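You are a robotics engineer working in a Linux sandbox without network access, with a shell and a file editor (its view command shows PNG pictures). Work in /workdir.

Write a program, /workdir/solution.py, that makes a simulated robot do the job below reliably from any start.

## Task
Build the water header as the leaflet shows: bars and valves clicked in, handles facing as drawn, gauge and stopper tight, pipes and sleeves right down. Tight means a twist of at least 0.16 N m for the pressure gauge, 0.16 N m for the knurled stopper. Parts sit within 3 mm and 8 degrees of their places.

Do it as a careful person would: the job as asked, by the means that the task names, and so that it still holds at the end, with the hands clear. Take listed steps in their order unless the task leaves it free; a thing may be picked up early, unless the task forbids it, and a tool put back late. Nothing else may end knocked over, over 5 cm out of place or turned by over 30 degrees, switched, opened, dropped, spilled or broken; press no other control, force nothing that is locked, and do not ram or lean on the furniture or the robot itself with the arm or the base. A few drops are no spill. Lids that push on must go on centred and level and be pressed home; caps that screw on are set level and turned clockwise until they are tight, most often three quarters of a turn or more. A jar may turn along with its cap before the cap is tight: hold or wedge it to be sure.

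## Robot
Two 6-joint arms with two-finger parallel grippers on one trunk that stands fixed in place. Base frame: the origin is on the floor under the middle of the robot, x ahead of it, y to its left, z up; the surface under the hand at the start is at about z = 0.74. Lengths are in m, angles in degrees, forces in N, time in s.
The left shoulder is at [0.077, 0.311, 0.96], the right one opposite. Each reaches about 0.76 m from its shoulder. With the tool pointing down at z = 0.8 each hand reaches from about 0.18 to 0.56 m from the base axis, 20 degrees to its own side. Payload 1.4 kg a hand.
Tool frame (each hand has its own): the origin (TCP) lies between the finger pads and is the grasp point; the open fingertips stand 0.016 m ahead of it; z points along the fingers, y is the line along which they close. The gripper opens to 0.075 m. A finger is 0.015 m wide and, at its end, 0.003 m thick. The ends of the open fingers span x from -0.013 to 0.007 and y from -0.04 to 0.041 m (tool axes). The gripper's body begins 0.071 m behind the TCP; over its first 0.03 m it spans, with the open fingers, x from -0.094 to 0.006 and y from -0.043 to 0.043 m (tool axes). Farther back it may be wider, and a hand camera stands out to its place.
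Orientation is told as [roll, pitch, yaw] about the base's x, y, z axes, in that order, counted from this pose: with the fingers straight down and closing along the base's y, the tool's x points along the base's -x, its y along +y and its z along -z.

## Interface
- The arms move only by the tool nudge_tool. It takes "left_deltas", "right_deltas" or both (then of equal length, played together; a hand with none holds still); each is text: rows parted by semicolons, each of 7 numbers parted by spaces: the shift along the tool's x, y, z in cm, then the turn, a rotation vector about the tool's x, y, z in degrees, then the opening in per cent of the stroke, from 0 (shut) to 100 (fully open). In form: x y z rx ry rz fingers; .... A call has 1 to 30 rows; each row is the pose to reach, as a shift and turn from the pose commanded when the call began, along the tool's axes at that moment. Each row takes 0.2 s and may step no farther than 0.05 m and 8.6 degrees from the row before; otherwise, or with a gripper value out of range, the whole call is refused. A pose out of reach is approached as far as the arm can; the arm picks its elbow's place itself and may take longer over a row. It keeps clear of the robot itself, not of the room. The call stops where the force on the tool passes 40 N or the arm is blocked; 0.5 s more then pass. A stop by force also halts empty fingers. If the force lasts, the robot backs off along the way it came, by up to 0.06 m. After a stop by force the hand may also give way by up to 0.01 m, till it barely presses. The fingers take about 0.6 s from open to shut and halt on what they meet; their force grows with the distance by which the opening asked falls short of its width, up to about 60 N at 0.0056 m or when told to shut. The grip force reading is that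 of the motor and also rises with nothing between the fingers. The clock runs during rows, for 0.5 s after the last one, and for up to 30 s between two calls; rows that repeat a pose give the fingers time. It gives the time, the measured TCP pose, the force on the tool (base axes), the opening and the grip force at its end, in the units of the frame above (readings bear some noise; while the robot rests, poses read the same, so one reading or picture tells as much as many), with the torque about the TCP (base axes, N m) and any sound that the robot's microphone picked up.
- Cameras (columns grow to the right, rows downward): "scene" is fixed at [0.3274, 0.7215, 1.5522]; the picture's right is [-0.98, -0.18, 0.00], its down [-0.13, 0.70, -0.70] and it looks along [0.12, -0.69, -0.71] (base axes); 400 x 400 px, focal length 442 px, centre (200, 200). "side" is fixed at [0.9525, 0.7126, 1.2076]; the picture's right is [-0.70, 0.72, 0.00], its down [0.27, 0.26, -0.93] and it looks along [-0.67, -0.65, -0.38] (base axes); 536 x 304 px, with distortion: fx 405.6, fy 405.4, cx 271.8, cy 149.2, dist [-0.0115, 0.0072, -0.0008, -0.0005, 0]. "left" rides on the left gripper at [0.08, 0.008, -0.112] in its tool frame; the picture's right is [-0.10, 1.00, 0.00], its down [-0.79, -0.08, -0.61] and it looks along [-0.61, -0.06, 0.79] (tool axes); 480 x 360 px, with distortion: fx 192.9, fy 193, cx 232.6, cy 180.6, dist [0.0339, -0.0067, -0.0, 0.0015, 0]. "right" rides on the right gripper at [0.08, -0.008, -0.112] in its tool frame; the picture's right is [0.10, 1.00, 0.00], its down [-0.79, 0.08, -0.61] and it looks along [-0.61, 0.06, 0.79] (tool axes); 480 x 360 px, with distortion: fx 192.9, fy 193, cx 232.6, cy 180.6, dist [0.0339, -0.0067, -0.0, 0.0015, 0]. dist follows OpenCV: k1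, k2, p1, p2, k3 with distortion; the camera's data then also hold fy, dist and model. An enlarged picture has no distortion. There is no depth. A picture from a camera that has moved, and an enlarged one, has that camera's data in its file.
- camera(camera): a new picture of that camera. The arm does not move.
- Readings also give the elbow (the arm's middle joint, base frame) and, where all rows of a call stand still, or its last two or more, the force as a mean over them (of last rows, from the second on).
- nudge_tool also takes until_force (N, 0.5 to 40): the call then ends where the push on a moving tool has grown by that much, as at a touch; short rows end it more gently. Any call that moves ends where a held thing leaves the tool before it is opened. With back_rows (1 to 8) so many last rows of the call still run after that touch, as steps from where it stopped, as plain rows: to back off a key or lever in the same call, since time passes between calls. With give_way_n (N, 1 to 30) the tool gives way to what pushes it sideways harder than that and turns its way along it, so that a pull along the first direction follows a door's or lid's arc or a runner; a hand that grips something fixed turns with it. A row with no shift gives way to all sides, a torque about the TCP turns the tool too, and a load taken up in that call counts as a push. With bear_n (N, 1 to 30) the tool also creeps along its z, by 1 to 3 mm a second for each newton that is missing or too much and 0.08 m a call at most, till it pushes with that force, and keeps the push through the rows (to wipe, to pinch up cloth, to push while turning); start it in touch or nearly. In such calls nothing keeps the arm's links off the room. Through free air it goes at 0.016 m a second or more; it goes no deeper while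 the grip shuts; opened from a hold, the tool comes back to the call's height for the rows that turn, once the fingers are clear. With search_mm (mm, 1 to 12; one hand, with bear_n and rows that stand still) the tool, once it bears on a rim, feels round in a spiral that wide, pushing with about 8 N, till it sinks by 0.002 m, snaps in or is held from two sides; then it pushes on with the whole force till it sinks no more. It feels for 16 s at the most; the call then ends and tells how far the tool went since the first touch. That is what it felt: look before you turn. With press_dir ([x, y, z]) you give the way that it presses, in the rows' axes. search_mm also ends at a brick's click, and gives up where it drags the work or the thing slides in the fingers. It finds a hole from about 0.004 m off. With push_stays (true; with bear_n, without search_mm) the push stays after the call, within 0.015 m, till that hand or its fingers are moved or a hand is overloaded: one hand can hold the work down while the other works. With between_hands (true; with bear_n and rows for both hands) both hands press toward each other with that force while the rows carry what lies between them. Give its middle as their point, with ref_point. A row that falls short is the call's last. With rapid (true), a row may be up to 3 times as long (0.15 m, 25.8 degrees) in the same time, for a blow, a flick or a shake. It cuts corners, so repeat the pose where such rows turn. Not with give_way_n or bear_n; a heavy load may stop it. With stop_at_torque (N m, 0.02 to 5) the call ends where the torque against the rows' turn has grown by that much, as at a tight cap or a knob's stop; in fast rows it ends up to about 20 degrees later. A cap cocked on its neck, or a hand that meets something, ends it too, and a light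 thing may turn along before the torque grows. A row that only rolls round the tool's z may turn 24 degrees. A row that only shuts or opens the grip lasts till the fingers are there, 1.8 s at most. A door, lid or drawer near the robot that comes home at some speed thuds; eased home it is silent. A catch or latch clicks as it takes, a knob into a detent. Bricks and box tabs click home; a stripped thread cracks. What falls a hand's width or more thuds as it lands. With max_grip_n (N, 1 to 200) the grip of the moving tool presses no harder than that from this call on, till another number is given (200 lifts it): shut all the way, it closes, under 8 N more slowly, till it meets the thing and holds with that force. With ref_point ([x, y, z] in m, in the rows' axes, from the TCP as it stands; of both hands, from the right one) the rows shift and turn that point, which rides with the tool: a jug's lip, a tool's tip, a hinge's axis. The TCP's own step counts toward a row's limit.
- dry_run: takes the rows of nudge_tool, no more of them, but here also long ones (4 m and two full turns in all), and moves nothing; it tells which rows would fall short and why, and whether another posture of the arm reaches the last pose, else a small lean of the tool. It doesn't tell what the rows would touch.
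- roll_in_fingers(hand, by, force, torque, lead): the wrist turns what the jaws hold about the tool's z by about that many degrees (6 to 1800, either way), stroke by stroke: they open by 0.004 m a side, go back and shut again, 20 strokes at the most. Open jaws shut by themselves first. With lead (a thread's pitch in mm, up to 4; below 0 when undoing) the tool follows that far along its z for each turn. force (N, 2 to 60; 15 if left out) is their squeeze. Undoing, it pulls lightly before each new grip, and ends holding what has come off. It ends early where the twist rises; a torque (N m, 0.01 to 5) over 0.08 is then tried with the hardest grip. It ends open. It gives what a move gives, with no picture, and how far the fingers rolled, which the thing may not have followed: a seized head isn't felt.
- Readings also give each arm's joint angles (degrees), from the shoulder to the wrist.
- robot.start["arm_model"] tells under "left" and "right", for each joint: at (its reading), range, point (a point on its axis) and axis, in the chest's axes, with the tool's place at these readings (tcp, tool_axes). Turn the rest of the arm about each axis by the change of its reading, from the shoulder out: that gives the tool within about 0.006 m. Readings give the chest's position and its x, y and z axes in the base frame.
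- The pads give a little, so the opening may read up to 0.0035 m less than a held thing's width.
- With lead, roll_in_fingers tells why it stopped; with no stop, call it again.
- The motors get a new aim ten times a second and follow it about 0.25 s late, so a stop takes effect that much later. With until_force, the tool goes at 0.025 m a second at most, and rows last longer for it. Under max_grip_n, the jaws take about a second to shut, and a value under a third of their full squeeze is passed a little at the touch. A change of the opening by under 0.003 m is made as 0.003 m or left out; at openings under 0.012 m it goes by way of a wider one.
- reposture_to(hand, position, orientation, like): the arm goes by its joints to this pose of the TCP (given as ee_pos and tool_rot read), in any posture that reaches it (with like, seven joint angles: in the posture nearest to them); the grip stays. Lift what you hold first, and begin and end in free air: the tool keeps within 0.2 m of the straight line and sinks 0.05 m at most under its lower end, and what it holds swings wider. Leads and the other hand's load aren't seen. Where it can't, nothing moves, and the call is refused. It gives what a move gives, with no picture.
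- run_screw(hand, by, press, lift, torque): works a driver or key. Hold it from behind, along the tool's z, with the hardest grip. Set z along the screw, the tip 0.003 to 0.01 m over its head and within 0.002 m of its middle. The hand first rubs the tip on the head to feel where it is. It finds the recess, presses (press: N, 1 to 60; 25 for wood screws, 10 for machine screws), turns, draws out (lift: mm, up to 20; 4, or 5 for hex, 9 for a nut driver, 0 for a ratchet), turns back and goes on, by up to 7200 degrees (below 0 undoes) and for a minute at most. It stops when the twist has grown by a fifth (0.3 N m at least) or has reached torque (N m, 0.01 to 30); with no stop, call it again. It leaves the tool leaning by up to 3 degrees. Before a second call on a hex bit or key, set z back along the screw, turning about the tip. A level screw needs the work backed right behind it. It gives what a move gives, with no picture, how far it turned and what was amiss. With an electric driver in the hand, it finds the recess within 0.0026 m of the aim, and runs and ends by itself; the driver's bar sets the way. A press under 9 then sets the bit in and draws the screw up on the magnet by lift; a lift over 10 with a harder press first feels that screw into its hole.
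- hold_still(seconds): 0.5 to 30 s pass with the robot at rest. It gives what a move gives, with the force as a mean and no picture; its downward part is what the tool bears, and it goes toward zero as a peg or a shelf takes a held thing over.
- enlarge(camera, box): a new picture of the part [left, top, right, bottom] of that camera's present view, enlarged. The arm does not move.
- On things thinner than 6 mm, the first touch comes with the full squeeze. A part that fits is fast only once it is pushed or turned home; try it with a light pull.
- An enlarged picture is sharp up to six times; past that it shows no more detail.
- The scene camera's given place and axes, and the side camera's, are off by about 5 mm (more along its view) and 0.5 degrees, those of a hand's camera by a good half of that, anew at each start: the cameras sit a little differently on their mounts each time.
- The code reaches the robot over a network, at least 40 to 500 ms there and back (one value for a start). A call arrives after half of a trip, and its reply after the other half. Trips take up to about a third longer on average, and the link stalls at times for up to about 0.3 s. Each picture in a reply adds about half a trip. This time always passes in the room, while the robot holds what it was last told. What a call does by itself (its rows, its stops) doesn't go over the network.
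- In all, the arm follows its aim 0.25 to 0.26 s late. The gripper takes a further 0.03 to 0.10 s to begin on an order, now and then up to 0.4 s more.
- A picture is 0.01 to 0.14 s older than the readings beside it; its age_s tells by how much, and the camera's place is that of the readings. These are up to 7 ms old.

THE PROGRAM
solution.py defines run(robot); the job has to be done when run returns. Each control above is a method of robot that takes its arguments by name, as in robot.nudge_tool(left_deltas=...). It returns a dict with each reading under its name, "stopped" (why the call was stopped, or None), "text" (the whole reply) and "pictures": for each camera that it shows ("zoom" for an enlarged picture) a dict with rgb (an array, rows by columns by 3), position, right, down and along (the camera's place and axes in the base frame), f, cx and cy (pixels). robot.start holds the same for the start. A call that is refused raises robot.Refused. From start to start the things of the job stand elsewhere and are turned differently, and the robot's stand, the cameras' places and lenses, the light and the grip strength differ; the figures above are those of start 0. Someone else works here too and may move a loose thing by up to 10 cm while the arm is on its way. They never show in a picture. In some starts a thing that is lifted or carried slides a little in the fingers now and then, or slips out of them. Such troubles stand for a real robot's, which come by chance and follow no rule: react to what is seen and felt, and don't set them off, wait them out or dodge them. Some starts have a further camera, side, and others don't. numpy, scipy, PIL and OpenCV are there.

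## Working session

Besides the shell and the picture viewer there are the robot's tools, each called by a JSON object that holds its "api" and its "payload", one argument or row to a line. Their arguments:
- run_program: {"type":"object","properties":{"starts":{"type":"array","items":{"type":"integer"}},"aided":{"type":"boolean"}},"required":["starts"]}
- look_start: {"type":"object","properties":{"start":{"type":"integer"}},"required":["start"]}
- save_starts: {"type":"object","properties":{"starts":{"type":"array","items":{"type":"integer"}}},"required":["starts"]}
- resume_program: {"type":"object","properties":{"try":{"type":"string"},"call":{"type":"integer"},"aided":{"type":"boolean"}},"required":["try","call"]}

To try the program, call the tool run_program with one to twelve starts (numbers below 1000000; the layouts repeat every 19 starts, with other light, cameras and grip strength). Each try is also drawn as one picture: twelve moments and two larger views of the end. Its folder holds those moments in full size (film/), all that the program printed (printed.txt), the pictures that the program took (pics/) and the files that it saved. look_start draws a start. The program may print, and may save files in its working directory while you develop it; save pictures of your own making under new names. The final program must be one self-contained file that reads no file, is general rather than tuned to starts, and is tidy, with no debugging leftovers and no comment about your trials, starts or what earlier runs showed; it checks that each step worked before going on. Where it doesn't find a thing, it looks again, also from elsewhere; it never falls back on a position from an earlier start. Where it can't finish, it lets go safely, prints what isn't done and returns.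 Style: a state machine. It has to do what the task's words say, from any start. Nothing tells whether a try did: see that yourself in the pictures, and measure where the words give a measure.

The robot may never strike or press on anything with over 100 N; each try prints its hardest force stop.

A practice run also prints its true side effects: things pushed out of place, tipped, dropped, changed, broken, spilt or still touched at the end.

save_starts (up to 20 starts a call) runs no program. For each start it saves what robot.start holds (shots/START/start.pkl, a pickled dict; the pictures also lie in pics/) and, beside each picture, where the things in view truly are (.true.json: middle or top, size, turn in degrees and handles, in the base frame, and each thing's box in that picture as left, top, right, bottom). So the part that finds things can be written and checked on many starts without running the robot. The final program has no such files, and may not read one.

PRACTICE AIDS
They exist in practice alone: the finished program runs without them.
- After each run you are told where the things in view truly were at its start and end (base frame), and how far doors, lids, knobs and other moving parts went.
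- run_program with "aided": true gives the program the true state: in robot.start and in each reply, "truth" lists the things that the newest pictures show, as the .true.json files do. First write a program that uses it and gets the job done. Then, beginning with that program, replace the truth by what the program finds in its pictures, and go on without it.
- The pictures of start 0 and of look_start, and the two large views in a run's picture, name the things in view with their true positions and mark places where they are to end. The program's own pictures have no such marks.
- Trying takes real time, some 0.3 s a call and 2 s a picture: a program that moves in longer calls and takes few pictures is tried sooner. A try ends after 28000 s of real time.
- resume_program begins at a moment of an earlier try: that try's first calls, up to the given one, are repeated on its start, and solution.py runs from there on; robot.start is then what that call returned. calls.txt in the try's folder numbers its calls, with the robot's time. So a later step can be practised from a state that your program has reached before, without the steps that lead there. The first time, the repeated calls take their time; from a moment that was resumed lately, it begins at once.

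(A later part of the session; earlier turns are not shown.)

View /workdir/tmp/m.png

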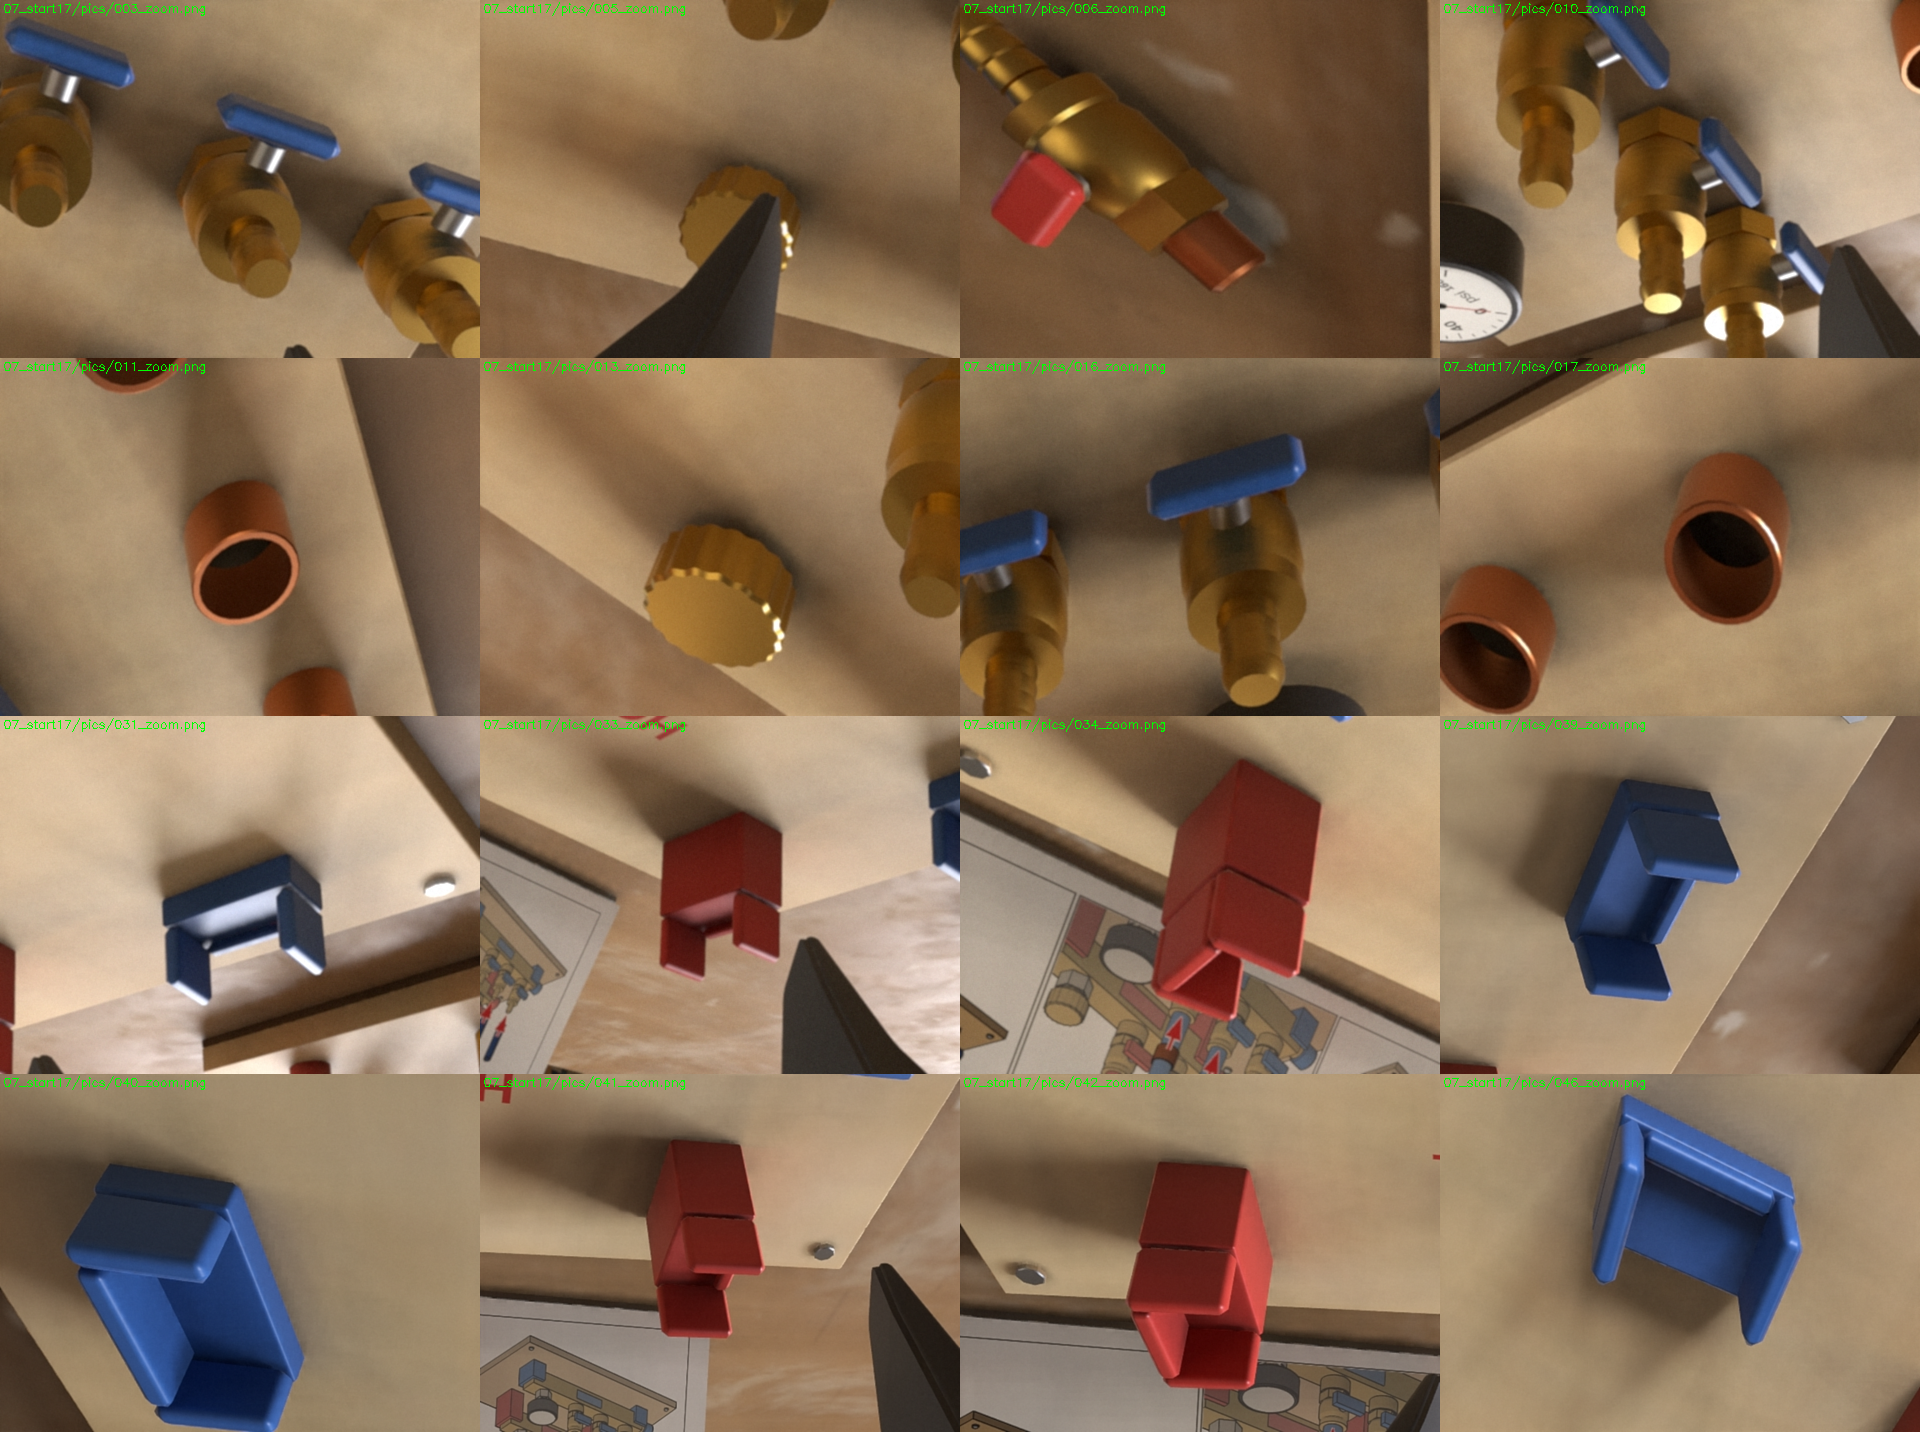

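```bash
cd /workdir; cat > src/00_head.py <<'E'
"""Builds the water header of the leaflet with two arms and their hand cameras.

Every thing on the bench has a simple solid model. The models are fitted to the
edges in the pictures, which tells where the parts, the board and the hands
truly are. A state machine then takes the parts through the leaflet's steps.
"""
import numpy as np
import cv2
from scipy.spatial import ConvexHull
from scipy.spatial.transform import Rotation

MM = 0.001
DEG = np.pi / 180
HANDS = ("left", "right")
X, Y, Z = np.eye(3)
BENCH_Z = 0.74
RNG = np.random.default_rng(0)


# ---------------------------------------------------------------- poses

def norm(v):
    return np.sqrt((np.asarray(v) ** 2).sum(-1))


def unit(v):
    return v / np.maximum(norm(v), 1e-12)[..., None]


def turn(vector):
    """Rotation matrices of rotation vectors."""
    return Rotation.from_rotvec(vector).as_matrix()


def turn_vector(matrix):
    return Rotation.from_matrix(matrix).as_rotvec()


def turn_onto(a, b):
    """The shortest rotation that takes direction a to direction b."""
    axis = np.cross(a, b)
    return turn(unit(axis) * np.arctan2(norm(axis), (a * b).sum(-1))[..., None])


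def angle_between(a, b):
    return np.arctan2(norm(np.cross(a, b)), (a * b).sum(-1))


def wrap(angle):
    return (angle + np.pi) % (2 * np.pi) - np.pi


def pose(place=(0, 0, 0), axes=np.eye(3)):
    place, axes = np.asarray(place, float), np.asarray(axes)
    out = np.zeros(np.broadcast_shapes(place.shape[:-1], axes.shape[:-2]) + (4, 4))
    out[..., :3, :3], out[..., :3, 3], out[..., 3, 3] = axes, place, 1
    return out


def inverse(frame):
    return np.linalg.inv(frame)


def carry(frame, points):
    """Points given in a frame, told in that frame's parent."""
    points = np.asarray(points, float)
    if points.ndim == 1:
        return frame[..., :3, :3] @ points + frame[..., :3, 3]
    return points @ np.swapaxes(frame[..., :3, :3], -1, -2) + frame[..., None, :3, 3]


def shifted(frame, shift):
    return pose(shift) @ frame


def twist_about(twist, centre):
    """The motion that turns by twist[3:] about a centre and shifts by twist[:3]."""
    axes = turn(twist[..., 3:])
    return pose(centre + twist[..., :3] - (axes @ centre[..., None])[..., 0], axes)


def turned(frame, vector, centre):
    vector = np.asarray(vector, float)
    return twist_about(np.concatenate([0 * vector, vector], -1), centre) @ frame


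def difference(new, old):
    """Shift and turn from one pose to another, in base axes."""
    return np.r_[new[:3, 3] - old[:3, 3], turn_vector(new[:3, :3] @ old[:3, :3].T)]


def blend(a, b, share):
    step = difference(b, a) * np.asarray(share)[..., None]
    return pose(a[:3, 3] + step[..., :3], turn(step[..., 3:]) @ a[:3, :3])


def doubt(across, up, lean, spin):
    """Covariance of a pose from its spreads in mm and degrees."""
    return np.diag(np.r_[np.array([across, across, up]) * MM, np.array([lean, lean, spin]) * DEG] ** 2)


E
cat > src/10_solids.py <<'E'
# ---------------------------------------------------------------- solids

BENCH, WOOD, BRASS, COPPER, RED, BLUE, DARK, PALE, STEEL, ANY = range(10)


class Solid:
    """A convex block of up to eight faces, or a cylinder along its own z."""

    def __init__(self, material, frame, half, radius=0.0, bore=0.0, corners=None, crisp=1.0):
        self.material, self.frame, self.half = material, frame, half
        self.radius, self.bore, self.crisp = radius, bore, crisp
        self.planes = np.tile([0, 0, 1, -9.0], (8, 1))
        if corners is None:
            self.planes[:2] = [[0, 0, 1, -half[2]], [0, 0, -1, -half[2]]]
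            self.reach = np.hypot(radius, half[2])
            self.edges = self.rims()
        else:
            self.hull = ConvexHull(corners)
            first = np.unique(self.hull.equations.round(4) + 0.0, axis=0, return_index=True)[1]
            self.planes[:len(first)] = self.hull.equations[first]
            self.reach = norm(corners).max()
            self.edges = self.creases()

    def rims(self):
        """Rows of point, direction and the two faces' normals, one for each mm of edge."""
        rows = []
        for radius in filter(None, (self.radius, self.bore)):
            out = circle(int(2 * np.pi * radius / MM))
            for end in (Z, -Z):
                cap = np.broadcast_to(end, out.shape)
                wall = out if radius == self.radius else cap
                rows.append(np.c_[radius * out + self.half[2] * end, np.cross(Z, out), cap, wall])
        return np.vstack(rows)

    def creases(self):
        hull, rows = self.hull, [np.zeros((0, 12))]
        for face, others in enumerate(hull.neighbors):
            for other in others[others > face] if self.crisp else ():
                one, two = hull.equations[[face, other], :3]
                a, b = hull.points[np.intersect1d(hull.simplices[face], hull.simplices[other])]
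                count = int(norm(b - a) / MM)
                if one @ two < 0.99 and count > 2:
                    points = np.linspace(a, b, count + 1)[1:-1]
                    rows.append(np.c_[points, np.tile(np.r_[unit(b - a), one, two], (count - 1, 1))])
        return np.vstack(rows)

    def skin(self, step):
        """Points spread over the surface, in the shape's frame."""
        if self.radius:
            ring = circle(max(6, int(2 * np.pi * self.radius / step))) * self.radius
            levels = np.linspace(-1, 1, 2 + int(2 * self.half[2] / step)) * self.half[2]
            points = [ring + z * Z for z in levels] + [ring[::2] / 2 + z * Z for z in levels[[0, -1]]]
        else:
            points = [self.hull.points]
            for a, b, c in self.hull.points[self.hull.simplices]:
                n = 1 + int(1.3 * max(norm(b - a), norm(c - a), norm(c - b)) / step)
                i, j = np.triu_indices(n + 1)
                points.append(a + np.outer(i / n, b - a) + np.outer(1 - j / n, c - a))
        points = np.vstack(points)
        return carry(self.frame, points[np.unique((1.3 * points / step).round(), axis=0, return_index=True)[1]])


def circle(count):
    angles = np.arange(count) * 2 * np.pi / count
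    return np.c_[np.cos(angles), np.sin(angles), 0 * angles]


def block(material, corners, crisp=1.0):
    """The convex hull of corners given in mm."""
    corners = np.array(corners, float) * MM
    low, high = corners.min(0), corners.max(0)
    middle = (low + high) / 2
    return Solid(material, pose(middle), (high - low) / 2, corners=corners - middle, crisp=crisp)


def box(material, xs, ys, zs, crisp=1.0):
    return block(material, [(x, y, z) for x in xs for y in ys for z in zs], crisp)


def nut(material, flats, zs, y=0.0, spin=0.0, crisp=1.0):
    ring = circle(6) @ turn(spin * DEG * Z).T * flats / np.sqrt(3)
    return block(material, np.vstack([ring + [0, y, z] for z in zs]), crisp)


def rod(material, radius, span, axis=Z, at=(0, 0, 0), bore=0.0, crisp=1.0):
    frame = pose((np.array(at) + axis * np.mean(span)) * MM, turn_onto(Z, axis))
    half = np.array([radius, radius, abs(span[1] - span[0]) / 2]) * MM
    return Solid(material, frame, half, radius * MM, bore * MM, crisp=crisp)


class Shape:
    """Solids joined rigidly."""

    FIELDS = ("material", "frame", "half", "radius", "bore", "crisp", "planes", "reach")

    def __init__(self, solids):
        self.solids = solids
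        for name in self.FIELDS:
            setattr(self, name, np.array([getattr(s, name) for s in solids]))
        centres = self.frame[:, :3, 3]
        spans = (abs(self.frame[:, :3, :3]) @ self.half[..., None])[..., 0]
        self.low, self.high = (centres - spans).min(0), (centres + spans).max(0)
        self.middle, self.size = (self.low + self.high) / 2, norm(self.high - self.low) / 2
        self.skins = {}

    def skin(self, step):
        if step not in self.skins:
            self.skins[step] = np.vstack([s.skin(step) for s in self.solids])
        return self.skins[step]


class Body:
    """A shape at a pose; cov tells how well that pose is known (None: exactly)."""

    def __init__(self, name, shape, frame, cov=None, holder=None):
        self.name, self.shape, self.frame, self.cov, self.holder = name, shape, frame, cov, holder
        self.support, self.seen = 0.0, 0.0

    @property
    def middle(self):
        return carry(self.frame, self.shape.middle)


class Scene:
    """The solids of several bodies in the base frame, for rays and distances."""

    def __init__(self, bodies):
        self.bodies = bodies
        for name in Shape.FIELDS:
            setattr(self, name, np.concatenate([getattr(b.shape, name) for b in bodies]))
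        self.solids = [s for b in bodies for s in b.shape.solids]
        self.owner = np.concatenate([[i] * len(b.shape.solids) for i, b in enumerate(bodies)])
        self.frame = np.array([b.frame for b in bodies])[self.owner] @ self.frame
        self.axes, self.centre = self.frame[:, :3, :3], self.frame[:, :3, 3]

    def cast(self, eye, rays):
        """Depth, solid, material and normal of what unit rays from one eye meet first."""
        towards = self.centre - eye
        slack = (towards ** 2).sum(1) - self.reach ** 2
        ray, solid = np.nonzero(rays @ towards.T > np.where(slack > 0, np.sqrt(abs(slack)), -9))
        start = np.einsum("mi,mij->mj", -towards, self.axes)
        height = (np.einsum("mki,mi->mk", self.planes[..., :3], start) + self.planes[..., 3])[solid]
        start, way = start[solid], np.einsum("ni,nij->nj", rays[ray], self.axes[solid])
        normals = self.planes[solid, :, :3]
        rate = np.einsum("nki,ni->nk", normals, way) + 1e-12
        times = -height / rate
        entries = np.where(rate < 0, times, -9)
        enter, leave = entries.max(1), np.where(rate > 0, times, 9).min(1)
        normal = normals[np.arange(len(ray)), entries.argmax(1)]
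        radius = np.where(self.radius[solid] > 0, self.radius[solid], 99)
        a = (way[:, :2] ** 2).sum(1) + 1e-12
        b = (way[:, :2] * start[:, :2]).sum(1)
        square = b * b - a * ((start[:, :2] ** 2).sum(1) - radius ** 2)
        root = np.sqrt(abs(square))
        on_wall = (-b - root) / a > enter
        enter = np.where(on_wall, (-b - root) / a, enter)
        spot = (start + enter[:, None] * way) * [1, 1, 0]
        normal = np.where(on_wall[:, None], unit(spot), normal)
        material = np.where(norm(spot) < self.bore[solid], DARK, self.material[solid])
        hits = np.nonzero((square > 0) & (enter > 0) & (enter < np.minimum(leave, (root - b) / a)))[0]
        hits = hits[np.argsort(-enter[hits])]
        out = np.full(len(rays), 9.0), np.full(len(rays), -1), np.full(len(rays), ANY), np.zeros_like(rays)
        normal = np.einsum("nij,nj->ni", self.axes[solid[hits]], normal[hits])
        for target, value in zip(out, (enter[hits], solid[hits], material[hits], normal)):
            target[ray[hits]] = value
        return out

    def distance(self, points, limit=0.03):
        """How far each point is from the nearest solid, up to a limit."""
        flat = points.reshape(-1, 3).astype(np.float32)
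        out = np.full(len(flat), limit, np.float32)
        spans = (abs(self.axes) @ self.half[..., None])[..., 0] + limit
        lows, highs = self.centre - spans, self.centre + spans
        near = (lows < flat.max(0)).all(1) & (highs > flat.min(0)).all(1)
        columns = np.ascontiguousarray(flat.T)
        for owner in np.unique(self.owner[near]):
            group = np.nonzero(near & (self.owner == owner))[0]
            close = inside_box(columns, lows[group].min(0), highs[group].max(0))
            nearby = columns[:, close]
            for i in group if len(close) else ():
                chosen = close[inside_box(nearby, lows[i], highs[i])]
                if len(chosen):
                    local = self.axes[i].T @ (flat[chosen] - self.centre[i]).T
                    gap = (self.planes[i, :, :3] @ local + self.planes[i, :, 3:]).max(0)
                    if self.radius[i]:
                        gap = np.maximum(gap, np.hypot(local[0], local[1]) - self.radius[i])
                    out[chosen] = np.minimum(out[chosen], gap)
        return out.reshape(points.shape[:-1])


def inside_box(columns, low, high):
    low, high = low.astype(np.float32)[:, None], high.astype(np.float32)[:, None]
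    return np.nonzero(((columns > low) & (columns < high)).all(0))[0]


E
cat > src/15_shapes.py <<'E'
# ---------------------------------------------------------------- the things of the job (mm)

BAR_HALF = {BLUE: 110, RED: 85}
BAR_ROW = {BLUE: -40, RED: 50}
BAR_SEAT = {BLUE: 20, RED: 45}


def board_shape():
    solids = [box(WOOD, (-95, 95), (-150, 150), (0, 12))]
    solids += [rod(STEEL, 4, (12, 13), at=(x, y, 0), crisp=0.5) for x in (-83, 83) for y in (-138, 138)]
    for colour, half in BAR_HALF.items():
        x, seat = BAR_ROW[colour], BAR_SEAT[colour]
        for side, wall in ((1, 5), (-1, 18)):
            ys = (side * (half - 16), side * (half + 4))
            solids.append(box(colour, (x - 18.5, x + 18.5), ys, (12, seat)))
            solids += [box(colour, (x + s * 14.5, x + s * 18.5), ys, (seat, seat + 18)) for s in (-1, 1)]
            solids.append(box(colour, (x - 14.5, x + 14.5), (side * (half + 0.5), ys[1]), (seat, seat + wall)))
    return Shape(solids)


def port_places(colour):
    return np.arange(BAR_HALF[colour] - 25, 50 - BAR_HALF[colour], -50)


def bar_shape(colour):
    half = BAR_HALF[colour]
    return Shape([box(BRASS, (-14, 14), (-half, half), (-14, 14)),
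                  rod(BRASS, 9, (half, half + 10), Y), rod(colour, 12, (half + 10, half + 26), Y),
                  box(colour, (-14.1, 14.1), (-24, 24), (-9, 9), 0.5),
                  nut(STEEL, 20, (14, 28), 25 - half)]
                 + [rod(BRASS, 11, (14, 28), at=(0, y, 0), bore=7.5) for y in port_places(colour)])


def valve_shape(colour):
    return Shape([rod(COPPER, 7, (0, 12)), nut(BRASS, 20, (12, 19)),
                  rod(BRASS, 11.3, (19, 42), crisp=0.6), rod(BRASS, 10.5, (42, 50)),
                  rod(BRASS, 5.6, (50, 66)), rod(BRASS, 4.5, (66, 68)),
                  rod(STEEL, 3, (-19, -10), X, (0, 0, 31), crisp=0.5),
                  box(colour, (-24, -19), (-14.5, 14.5), (25.5, 36.5))])


BOARD = board_shape()
BARS = {colour: bar_shape(colour) for colour in (RED, BLUE)}
VALVES = {colour: valve_shape(colour) for colour in (RED, BLUE)}
PIPES = {colour: Shape([rod(colour, 8, (0, 80), bore=6)]) for colour in (RED, BLUE)}
SLEEVE = Shape([rod(COPPER, 10, (0, 16), bore=8.4)])
STOPPER = Shape([rod(BRASS, 5.5, (0, 10)), rod(BRASS, 14, (10, 24))])
GAUGE = Shape([rod(BRASS, 5.5, (0, 10)), rod(BRASS, 8, (10, 18), crisp=0.3), rod(DARK, 22, (18, 36)),
               rod(PALE, 20, (36, 36.2))])
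PARTS_TRAY = Shape([box(WOOD, (-105, 105), (-130, 130), (0, 16))]
                   + [rod(DARK, 7.5, (16, 16.1), at=(0, y, 0)) for y in range(-100, 101, 50)]
                   + [rod(DARK, 6, (16, 16.1), at=(70, y, 0)) for y in (-60, 40)])
PIPE_TRAY = Shape([box(WOOD, (-105, 105), (-130, 130), (0, 16))])
BENCH_TOP = Shape([box(BENCH, (0, 1100), (-700, 800), (-40, 0), 0)])


def finger_shape(side):
    """One finger, with its pad in the plane y = 0 of the tool frame."""
    def slab(*levels, crisp=1.0):
        return block(DARK, [(x, side * y, z) for z, back, inner, outer in levels
                            for x in (6.5, back) for y in (inner, outer)], crisp)
    return Shape([slab((16, -7, 0, 3), (-11, -30.5, 0, 7)),
                  slab((-11, -30.5, 0, 7), (-41, -57, 2, 18.5)),
                  slab((-41, -57, 2, 18.5), (-54, -94, 3, 23), crisp=0),
                  slab((-54, -94, 3, 23), (-68, -94, 3, 23), crisp=0)])


FINGERS = {side: finger_shape(side) for side in (-1, 1)}
PALM = Shape([box(DARK, (-94, 7), (-43, 43), (-86, -60), 0),
              rod(DARK, 31, (-195, -86), at=(-44, 0, 0), crisp=0)])


E
cat > src/30_vision.py <<'E'
# ---------------------------------------------------------------- pictures

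def colour_features(rgb):
    """Redness, blueness and brightness on log scales."""
    logs = np.log(np.maximum(rgb, 0) + np.float32(8))
    return np.stack([logs[..., 0] - logs[..., 1], logs[..., 2] - logs[..., 1], logs.mean(-1)], -1)


class View:
    """A picture without distortion, and the pose of the camera on its mount."""

    def __init__(self, picture, mount=None):
        self.f, self.centre = picture["f"], np.array([picture["cx"], picture["cy"]]) - 0.5
        self.rgb = np.asarray(picture["rgb"], np.float32)
        self.size = np.array(self.rgb.shape[1::-1])
        if "dist" in picture:
            lens, ideal = (np.array([[self.f, 0, self.centre[0]], [0, fy, self.centre[1]], [0, 0, 1]])
                           for fy in (picture["fy"], self.f))
            maps = cv2.initUndistortRectifyMap(lens, np.array(picture["dist"], float), None, ideal,
                                               tuple(self.size), cv2.CV_32FC1)
            self.rgb = cv2.remap(self.rgb, *maps, cv2.INTER_CUBIC, borderMode=cv2.BORDER_REPLICATE)
        self.frame = pose(picture["position"], nearest_turn(np.c_[picture["right"], picture["down"], picture["along"]]))
        self.mount, self.tint, self.blurred = mount, np.zeros(3), {}

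    @property
    def eye(self):
        return self.frame[:3, 3]

    def project(self, points):
        local = (points - self.eye) @ self.frame[:3, :3]
        depth = np.maximum(local[..., 2], 1e-4)
        return local[..., :2] * (self.f / depth)[..., None] + self.centre, depth

    def rays(self, pixels):
        flat = (pixels - self.centre) / self.f
        return unit(np.concatenate([flat, np.ones_like(flat[..., :1])], -1)) @ self.frame[:3, :3].T

    def holds(self, pixels, margin=3):
        return ((pixels > margin) & (pixels < self.size - 1 - margin)).all(-1)

    def sample(self, pixels, blur):
        blur = round(2 * blur) / 2 + 0.2
        if blur not in self.blurred:
            self.blurred[blur] = cv2.GaussianBlur(self.rgb, (0, 0), blur)
        return cv2.remap(self.blurred[blur], pixels.astype(np.float32), None, cv2.INTER_LINEAR,
                         borderMode=cv2.BORDER_REPLICATE)

    def likeness(self, rgb):
        """For each colour, its row in the table LIKENESS."""
        cells = (colour_features(rgb) - self.tint - COLOUR_LOW) / COLOUR_STEP + 0.5
        return np.ravel_multi_index(tuple(np.moveaxis(cells.astype(int), -1, 0)), COLOUR_CELLS, mode="clip")


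def nearest_turn(matrix):
    u, _, v = np.linalg.svd(matrix)
    return u @ v


class Outline:
    """The edges that a scene should show in a view, and the evidence across each of them."""

    STEPS = 14

    def __init__(self, view, scene, wanted):
        self.view, self.scene = view, scene
        rows = [np.zeros((0, 8))]
        pixels, depth = view.project(scene.centre)
        shown = view.holds(pixels, -(2 * view.f * scene.reach / depth)[:, None])
        for i in np.nonzero(shown & (scene.crisp > 0) & wanted[scene.owner])[0]:
            rows.append(self.candidates(i))
        rows = np.vstack(rows)
        pixels, depth = view.project(rows[:, :3])
        along = (view.project(rows[:, :3] + 1e-4 * rows[:, 3:6])[0] - pixels) * (depth / view.f / 1e-4)[:, None]
        keep = view.holds(pixels, 4) & (depth > 0.04) & (norm(along) > 0.3)
        rows, pixels, depth, along = rows[keep], pixels[keep], depth[keep], along[keep]
        solid, scale = rows[:, 6].astype(int), view.f / depth
        across = unit(along) @ [[0, 1], [-1, 0]]
        side = np.maximum(1.0, 0.6 * MM * scale)
        one, two = (scene.cast(view.eye, view.rays(pixels + s * side[:, None] * across)) for s in (-1, 1))
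        front = norm(rows[:, :3] - view.eye) - 2 * MM - 3 * side / scale
        keep = (one[1] == solid) | (two[1] == solid)
        for hit in (one, two):
            keep &= (hit[1] == solid) | (hit[0] > front)
        step = abs(one[0] - two[0]) > 4 * MM + 6 * side / scale
        keep &= (one[2] != two[2]) | step | ((one[3] * two[3]).sum(1) < 0.7)
        self.points, self.pixels, self.across = rows[keep, :3], pixels[keep], across[keep]
        self.solid, self.scale, self.owner = solid[keep], scale[keep], scene.owner[solid[keep]]
        self.materials = np.c_[one[2], two[2]][keep]
        self.own = np.c_[one[1] == solid, two[1] == solid][keep]
        self.plain = self.materials[:, 0] == self.materials[:, 1]
        self.length = (rows[:, 7] * np.minimum(norm(along), 1))[keep] * scene.crisp[self.solid]
        self.length *= np.where(self.plain, 0.35, 1)
        slope = ((self.pixels - view.centre) * self.across).sum(1) / view.f
        self.pull = (np.c_[self.across, -slope] * self.scale[:, None]) @ view.frame[:3, :3].T

    def candidates(self, i):
        """Rows of point, direction, solid and length for the edges of a solid that face the camera."""
        solid, frame = self.scene.solids[i], self.scene.frame[i]
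        eye = (self.view.eye - frame[:3, 3]) @ frame[:3, :3]
        stride = int(np.clip(max(3.5 * norm(eye) / self.view.f, solid.reach / 25) / MM, 2, 9))
        edges = solid.edges[stride // 2::stride]
        sight = eye - edges[:, :3]
        edges = edges[((sight * edges[:, 6:9]).sum(1) > 0) | ((sight * edges[:, 9:]).sum(1) > 0), :6]
        if 0 < solid.radius < norm(eye[:2]):
            count = int(2 * solid.half[2] / (stride * MM))
            levels = np.outer((np.arange(count) - (count - 1) / 2) * stride * MM, Z)
            for sign in (-1, 1):
                angle = np.arctan2(eye[1], eye[0]) + sign * np.arccos(solid.radius / norm(eye[:2]))
                line = levels + solid.radius * np.array([np.cos(angle), np.sin(angle), 0])
                edges = np.vstack([edges, np.c_[line, np.tile(Z, (count, 1))]])
        return np.c_[carry(frame, edges[:, :3]), edges[:, 3:] @ frame[:3, :3].T,
                     np.tile([i, stride * MM], (len(edges), 1))]

    def measure(self, reach):
        """Looks for edges up to reach (pixels, for each point) to both sides."""
        view, n = self.view, self.STEPS
        self.step = np.clip(reach / (n - 4), np.maximum(0.6, 0.2 * MM * self.scale), None)
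        self.evidence = self.offsets = np.zeros((len(self.points), 2 * n - 5))
        if not len(self.points):
            return
        line = self.pixels[:, None] + (np.arange(-n, n + 1) * self.step[:, None])[..., None] * self.across[:, None]
        aside = (self.across @ [[0, 1], [-1, 0]] * np.maximum(1.2, 0.6 * MM * self.scale)[:, None])[:, None]
        lanes = [view.sample(line + s * aside, 0.45 * np.median(self.step) + 0.2) for s in (-1, 0, 1)]
        colours = sum(lanes) / 3
        level = colours[:, 1:-1].mean(-1) + 25
        slope = norm(colours[:, 2:] - colours[:, :-2])
        drift = norm(lanes[2] - lanes[0])[:, 1:-1] * (self.step[:, None] / norm(aside))
        left, middle, right = slope[:, 1:-3], slope[:, 2:-2], slope[:, 3:-1]
        contrast = (np.maximum(slope - 1.2 * drift, 0) / level)[:, 2:-2]
        peak = (middle >= left) & (middle > right)
        cells = view.likeness(colours)
        before, after = cells[:, :-6], cells[:, 6:]
        first, second = self.materials[:, :1], self.materials[:, 1:]
        floor = np.where(self.own, 0.15, 0.5)
        fits = (np.maximum(LIKENESS[before, first], floor[:, :1]) * np.maximum(LIKENESS[after, second], floor[:, 1:]))
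        spills = np.maximum(LIKENESS[after, first] - LIKENESS[after, second],
                            LIKENESS[before, second] - LIKENESS[before, first])
        self.evidence = peak * contrast ** 2 / (contrast ** 2 + 0.07 ** 2) * fits * (1 - 0.7 * np.clip(spills, 0, 1))
        fine = np.clip((left - right) / (2 * (left - 2 * middle + right) - 1e-6), -0.5, 0.5)
        self.offsets = (np.arange(3 - n, n - 2) + fine) * self.step[:, None]

    def match(self, shift, width):
        """For edges shifted by so many pixels: where their evidence lies, and how much there is."""
        weights = self.evidence * np.exp(-0.5 * ((self.offsets - shift[:, None]) / width[:, None]) ** 2)
        sharp = weights ** 2
        best = weights.max(1, initial=0)
        return (sharp * self.offsets).sum(1) / (sharp.sum(1) + 1e-12), best * 1.25 / (best + 0.25)

    def profile(self, width):
        """Evidence as a function of the shift in steps, widened for a coarse search."""
        n = self.evidence.shape[1]
        kernel = np.exp(-0.5 * ((np.arange(-2, n + 2)[:, None] - np.arange(n)) / width) ** 2)
        kernel[[0, -1]] = 0
        return (self.evidence[:, None] * kernel).max(2, initial=0) * self.length[:, None]


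class Fit:
    """Moves the camera mounts and the bodies, as far as their covariances allow, onto the edges seen."""

    def __init__(self, views, bodies, wanted=None):
        self.views, self.bodies = views, bodies
        self.wanted = np.array([wanted is None or b in wanted for b in bodies])
        nodes = [v.mount for v in views] + [b for b, w in zip(bodies, self.wanted) if w and self.in_sight(b)]
        self.nodes = [n for n in dict.fromkeys(nodes) if n is not None and n.cov is not None]
        self.slots = {n: slice(6 * i, 6 * i + 6) for i, n in enumerate(self.nodes)}
        self.prior = np.zeros((6 * len(self.nodes),) * 2)
        for node, slot in self.slots.items():
            self.prior[slot, slot] = np.linalg.inv(node.cov)
        self.moved = np.zeros(len(self.prior))
        self.cov = np.linalg.inv(self.prior)

    def in_sight(self, body):
        for view in self.views:
            pixel, depth = view.project(body.middle)
            if view.holds(pixel, -1.5 * view.f * body.shape.size / depth):
                return True
        return False

    def run(self, searches=1, rounds=2):
        for i in range(searches):
            self.observe(self.cov * 0.2 ** i, 2.6)
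            self.apply(self.settle(self.search(0.45 ** i), (1.6, 1.2)))
        for i in range(rounds):
            self.observe(self.cov, 0)
            self.apply(self.settle(0 * self.moved, (3, 2, 1.5, 1.5) if i == 0 else (2, 1.5, 1.3)))
        return self

    def commit(self):
        """Keeps what was learnt as the bodies' new covariances."""
        for node, slot in self.slots.items():
            node.cov = self.posterior[slot, slot]
        return self

    def observe(self, cov, sigmas):
        scene = Scene(self.bodies)
        self.outlines = [Outline(view, scene, self.wanted) for view in self.views]
        self.slopes = [self.slope(outline) for outline in self.outlines]
        for outline, slope in zip(self.outlines, self.slopes):
            outline.measure(sigmas * np.sqrt(np.maximum((slope @ cov * slope).sum(1), 0)))

    def slope(self, outline):
        """How far each edge point moves across itself for each twist of each node."""
        out = np.zeros((len(outline.points), len(self.moved)))
        for node, slot in self.slots.items():
            rides = np.array([b is node or b.holder is node for b in self.bodies], float)
            sign = (rides - (outline.view.mount is node))[outline.owner]
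            rows = np.nonzero(sign)[0]
            pull = outline.pull[rows] * sign[rows, None]
            out[rows, slot] = np.c_[pull, np.cross(outline.points[rows] - node.middle, pull)]
        return out

    def search(self, spread):
        """A random search, node by node, for the twists with the most evidence."""
        slope = np.vstack([s / o.step[:, None] for s, o in zip(self.slopes, self.outlines)]).astype(np.float32)
        profiles = [np.vstack([o.profile(width) for o in self.outlines]) for width in (2.0, 1.0)]
        twist, last = 0 * self.moved, profiles[0].shape[1] - 1
        for node, slot in self.slots.items():
            rows = np.nonzero(slope[:, slot].any(1))[0]
            stride = 1 + len(rows) // 500
            rows = rows[::stride]
            base = slope[rows] @ twist + last / 2 + 0.5
            root, best = np.linalg.cholesky(node.cov) * spread, np.zeros((1, 6))
            for size, count, profile in ((1.1, 700, 0), (0.4, 300, 0), (0.2, 200, 1), (0.1, 200, 1)):
                tries = np.vstack([best, best[RNG.integers(len(best), size=count)]
                                   + size * RNG.normal(size=(count, 6)) @ root.T])
                cells = np.clip(base + tries.astype(np.float32) @ slope[rows, slot].T, 0, last).astype(int)
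                gain = profiles[profile][rows, cells].sum(1) * stride / (4 * MM)
                total = tries + self.moved[slot]
                best = tries[np.argsort(0.3 * (total @ self.prior[slot, slot] * total).sum(1) - gain)[:8]]
            twist[slot] = best[0]
        return twist

    def settle(self, twist, widths):
        for width in widths:
            matrix, vector = self.prior.copy(), -self.prior @ self.moved
            found, length = np.zeros((2, len(self.bodies)))
            for outline, slope in zip(self.outlines, self.slopes):
                offset, share = outline.match(slope @ twist, width * outline.step + 0.15 * MM * outline.scale)
                noise = (0.4 * outline.step) ** 2 + 0.3 ** 2 + (0.2 * MM * outline.scale) ** 2
                outline.offset, outline.share = offset, share
                outline.weight = share * outline.length / (8 * MM) / noise
                matrix += slope.T * outline.weight @ slope
                vector += slope.T @ (outline.weight * offset)
                found += np.bincount(outline.owner, share * outline.length, len(found))
                length += np.bincount(outline.owner, outline.length, len(found))
            twist = np.linalg.solve(matrix, vector)
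        self.posterior = np.linalg.inv(matrix)
        for i in np.nonzero(self.wanted)[0]:
            self.bodies[i].seen, self.bodies[i].support = length[i], found[i] / (length[i] + 1e-9)
        return twist

    def apply(self, twist):
        self.moved += twist
        for node, slot in reversed(self.slots.items()):
            motion = twist_about(twist[slot], node.middle)
            riders = [b for b in self.bodies if b.holder is node] + [v for v in self.views if v.mount is node]
            for thing in [node] + riders:
                thing.frame = motion @ thing.frame


E
cat > src/25_colours.py <<'E'
# ---------------------------------------------------------------- colours

COLOUR_LOW, COLOUR_STEP, COLOUR_CELLS = np.array([-0.9, -1.9, 2.2]), np.array([0.03, 0.04, 0.2]), (90, 78, 19)
LIKENESS = np.ones((np.prod(COLOUR_CELLS), 10), np.float32)


E
cat > dev.py <<'E'
"""dev helpers: exec(open('/workdir/dev.py').read())"""
import glob, json, pickle, os, time, sys
for _f in sorted(glob.glob('/workdir/src/*.py')): exec(compile(open(_f).read(),_f,'exec'))
np.set_printoptions(precision=2,suppress=True,linewidth=170)
def load_pic(f):
    c=json.load(open(f[:-4]+'.json')); c['rgb']=cv2.imread(f)[...,::-1]; return c
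def draw(view,bodies,k=1,outline=None,text=''):
    im=cv2.resize(np.clip(view.rgb[...,::-1],0,255).astype('u1'),None,fx=k,fy=k,interpolation=cv2.INTER_CUBIC)
    o=outline or Outline(view,Scene(bodies),np.ones(len(bodies),bool))
    sh=getattr(o,'share',np.ones(len(o.points)))
    for p,s in zip((o.pixels+.5)*k-.5,sh):
        cv2.circle(im,(int(p[0]*16),int(p[1]*16)),10,(0,255,0) if s>.4 else (255,0,255),-1,cv2.LINE_AA,4)
    cv2.putText(im,text,(3,12),0,.42,(255,255,0))
    return im
def sheet(ims,cols,out='/workdir/tmp/m.png'):
    h=max(i.shape[0] for i in ims); w=max(i.shape[1] for i in ims); M=np.zeros((-(-len(ims)//cols)*h,cols*w,3),'u1')
    for k,i in enumerate(ims): r,c=divmod(k,cols); M[r*h:r*h+i.shape[0],c*w:c*w+i.shape[1]]=i
    cv2.imwrite(out,M)
E
cat > exp/measure0.py <<'E'
exec(open('/workdir/dev.py').read())
def yawed(x,y,z,a): return pose([x,y,z],turn(Z*a*DEG))
def truth_frame(shape,c,yaw): 
    R=turn(Z*(yaw+90)*DEG); return pose(np.array(c)-R@shape.middle,R)
def scene17():
    B=[Body('bench',BENCH_TOP,pose([0,0,.74])),Body('board',BOARD,yawed(.545,.09,.74,0),doubt(5,.01,.01,1))]
    T=yawed(.467,-.231,.74,-1.4); B.append(Body('tray',PARTS_TRAY,T,doubt(3,.01,.01,1)))
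    B.append(Body('ptray',PIPE_TRAY,yawed(.465,.43,.74,7.6),doubt(6,.01,.01,1)))
    for t in json.load(open('/workdir/shots/17/pics/000_scene.true.json'))['things']:
        n=t['name']; col=RED if('red' in n or 'hot' in n) else BLUE
        s=PIPES[col] if 'pipe' in n else SLEEVE if 'sleeve' in n else BARS[col] if 'bar' in n else VALVES[col]
        F=truth_frame(s,t['centre'],t['yaw'])
        if 'cold' in n: R=F[:3,:3]@turn(Y*-90*DEG); F=pose(np.array(t['centre'])-R@s.middle,R)
        B.append(Body(n,s,F,doubt(.35,.1,.1,.5)))
    B.append(Body('gauge',GAUGE,T@pose([.07,.04,.006]),doubt(3,2,1,1))); B.append(Body('stopper',STOPPER,T@pose([.07,-.06,.006]),doubt(3,2,1,1)))
    return B
CAM={h:pose([.08,s*.008,-.112],nearest_turn(np.c_[[-s*.0995,.995,0],[-.788,-s*.0788,-.611],[-.608,-s*.0608,.7917]])) for h,s in(('left',1),('right',-1))}
def groups(d,last=80):
    G=[]
    for f in sorted(glob.glob(d+'/pics/*.png')):
        n=os.path.basename(f)
        if n[:3]=='000' or int(n[:3])>last: continue
        if 'zoom' not in n: G.append((n[4:-4],[]))
        G[-1][1].append(f)
    return G
def hand(view,h,w=.075):
    T=view.frame@inverse(CAM[h]); palm=Body('palm',PALM,T,doubt(5,5,2.5,2.5))
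    return [palm]+[Body('finger',FINGERS[s],T@pose([0,s*w/2,0]),None,palm) for s in(-1,1)]
if __name__=='__main__':
    B=scene17(); ims=[]
    for h,fs in groups('/workdir/runs/007_start17'):
        v=View(load_pic(fs[0])); H=hand(v,h); v.mount=H[0]; T0=H[0].frame; t=time.time()
        covs=[b.cov for b in B]
        for b in B: b.cov=None
        f=Fit([v],B+H,B).run(3,1)
        for b,c in zip(B,covs): b.cov=c
        d=difference(H[0].frame,T0); print(h,d[:3]/MM,d[3:]/DEG,round(time.time()-t,2),len(f.outlines[0].points))
        ims.append(draw(v,B+H,text=fs[0][-14:]))
    sheet(ims,4)
E
python3 exp/measure0.py
```

```text
right [ 4.22 -2.37  4.4 ] [-1.01  4.83  0.78] 0.13 1020
right [ 3.08 -3.68 -1.74] [1.04 2.67 2.14] 0.16 1097
right [-2.03 -3.58 -0.25] [-0.95  2.21  0.56] 0.1 1056
right [-5.87 -4.81  3.39] [-0.66  2.38  1.48] 0.12 1184
right [-5.7   2.67 -3.46] [-1.89  0.69 -0.34] 0.09 990
left [-5.76 11.82 -3.1 ] [ 2.51  0.87 -2.91] 0.08 856
left [-6.84  6.33 -3.28] [ 2.67 -0.25 -1.38] 0.1 649
left [-4.7  11.34 -8.22] [ 3.   -0.1  -1.18] 0.09 809
left [ 0.21 -0.22  3.58] [ 1.67  3.16 -1.95] 0.1 1128
left [-3.35 -0.89 -0.49] [ 2.24  3.16 -1.22] 0.09 974
left [-0.55 -1.76 -1.1 ] [ 1.89  2.62 -1.56] 0.16 1567
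left [-4.91 -1.43 -2.36] [ 2.67  2.51 -0.24] 0.1 1114
```

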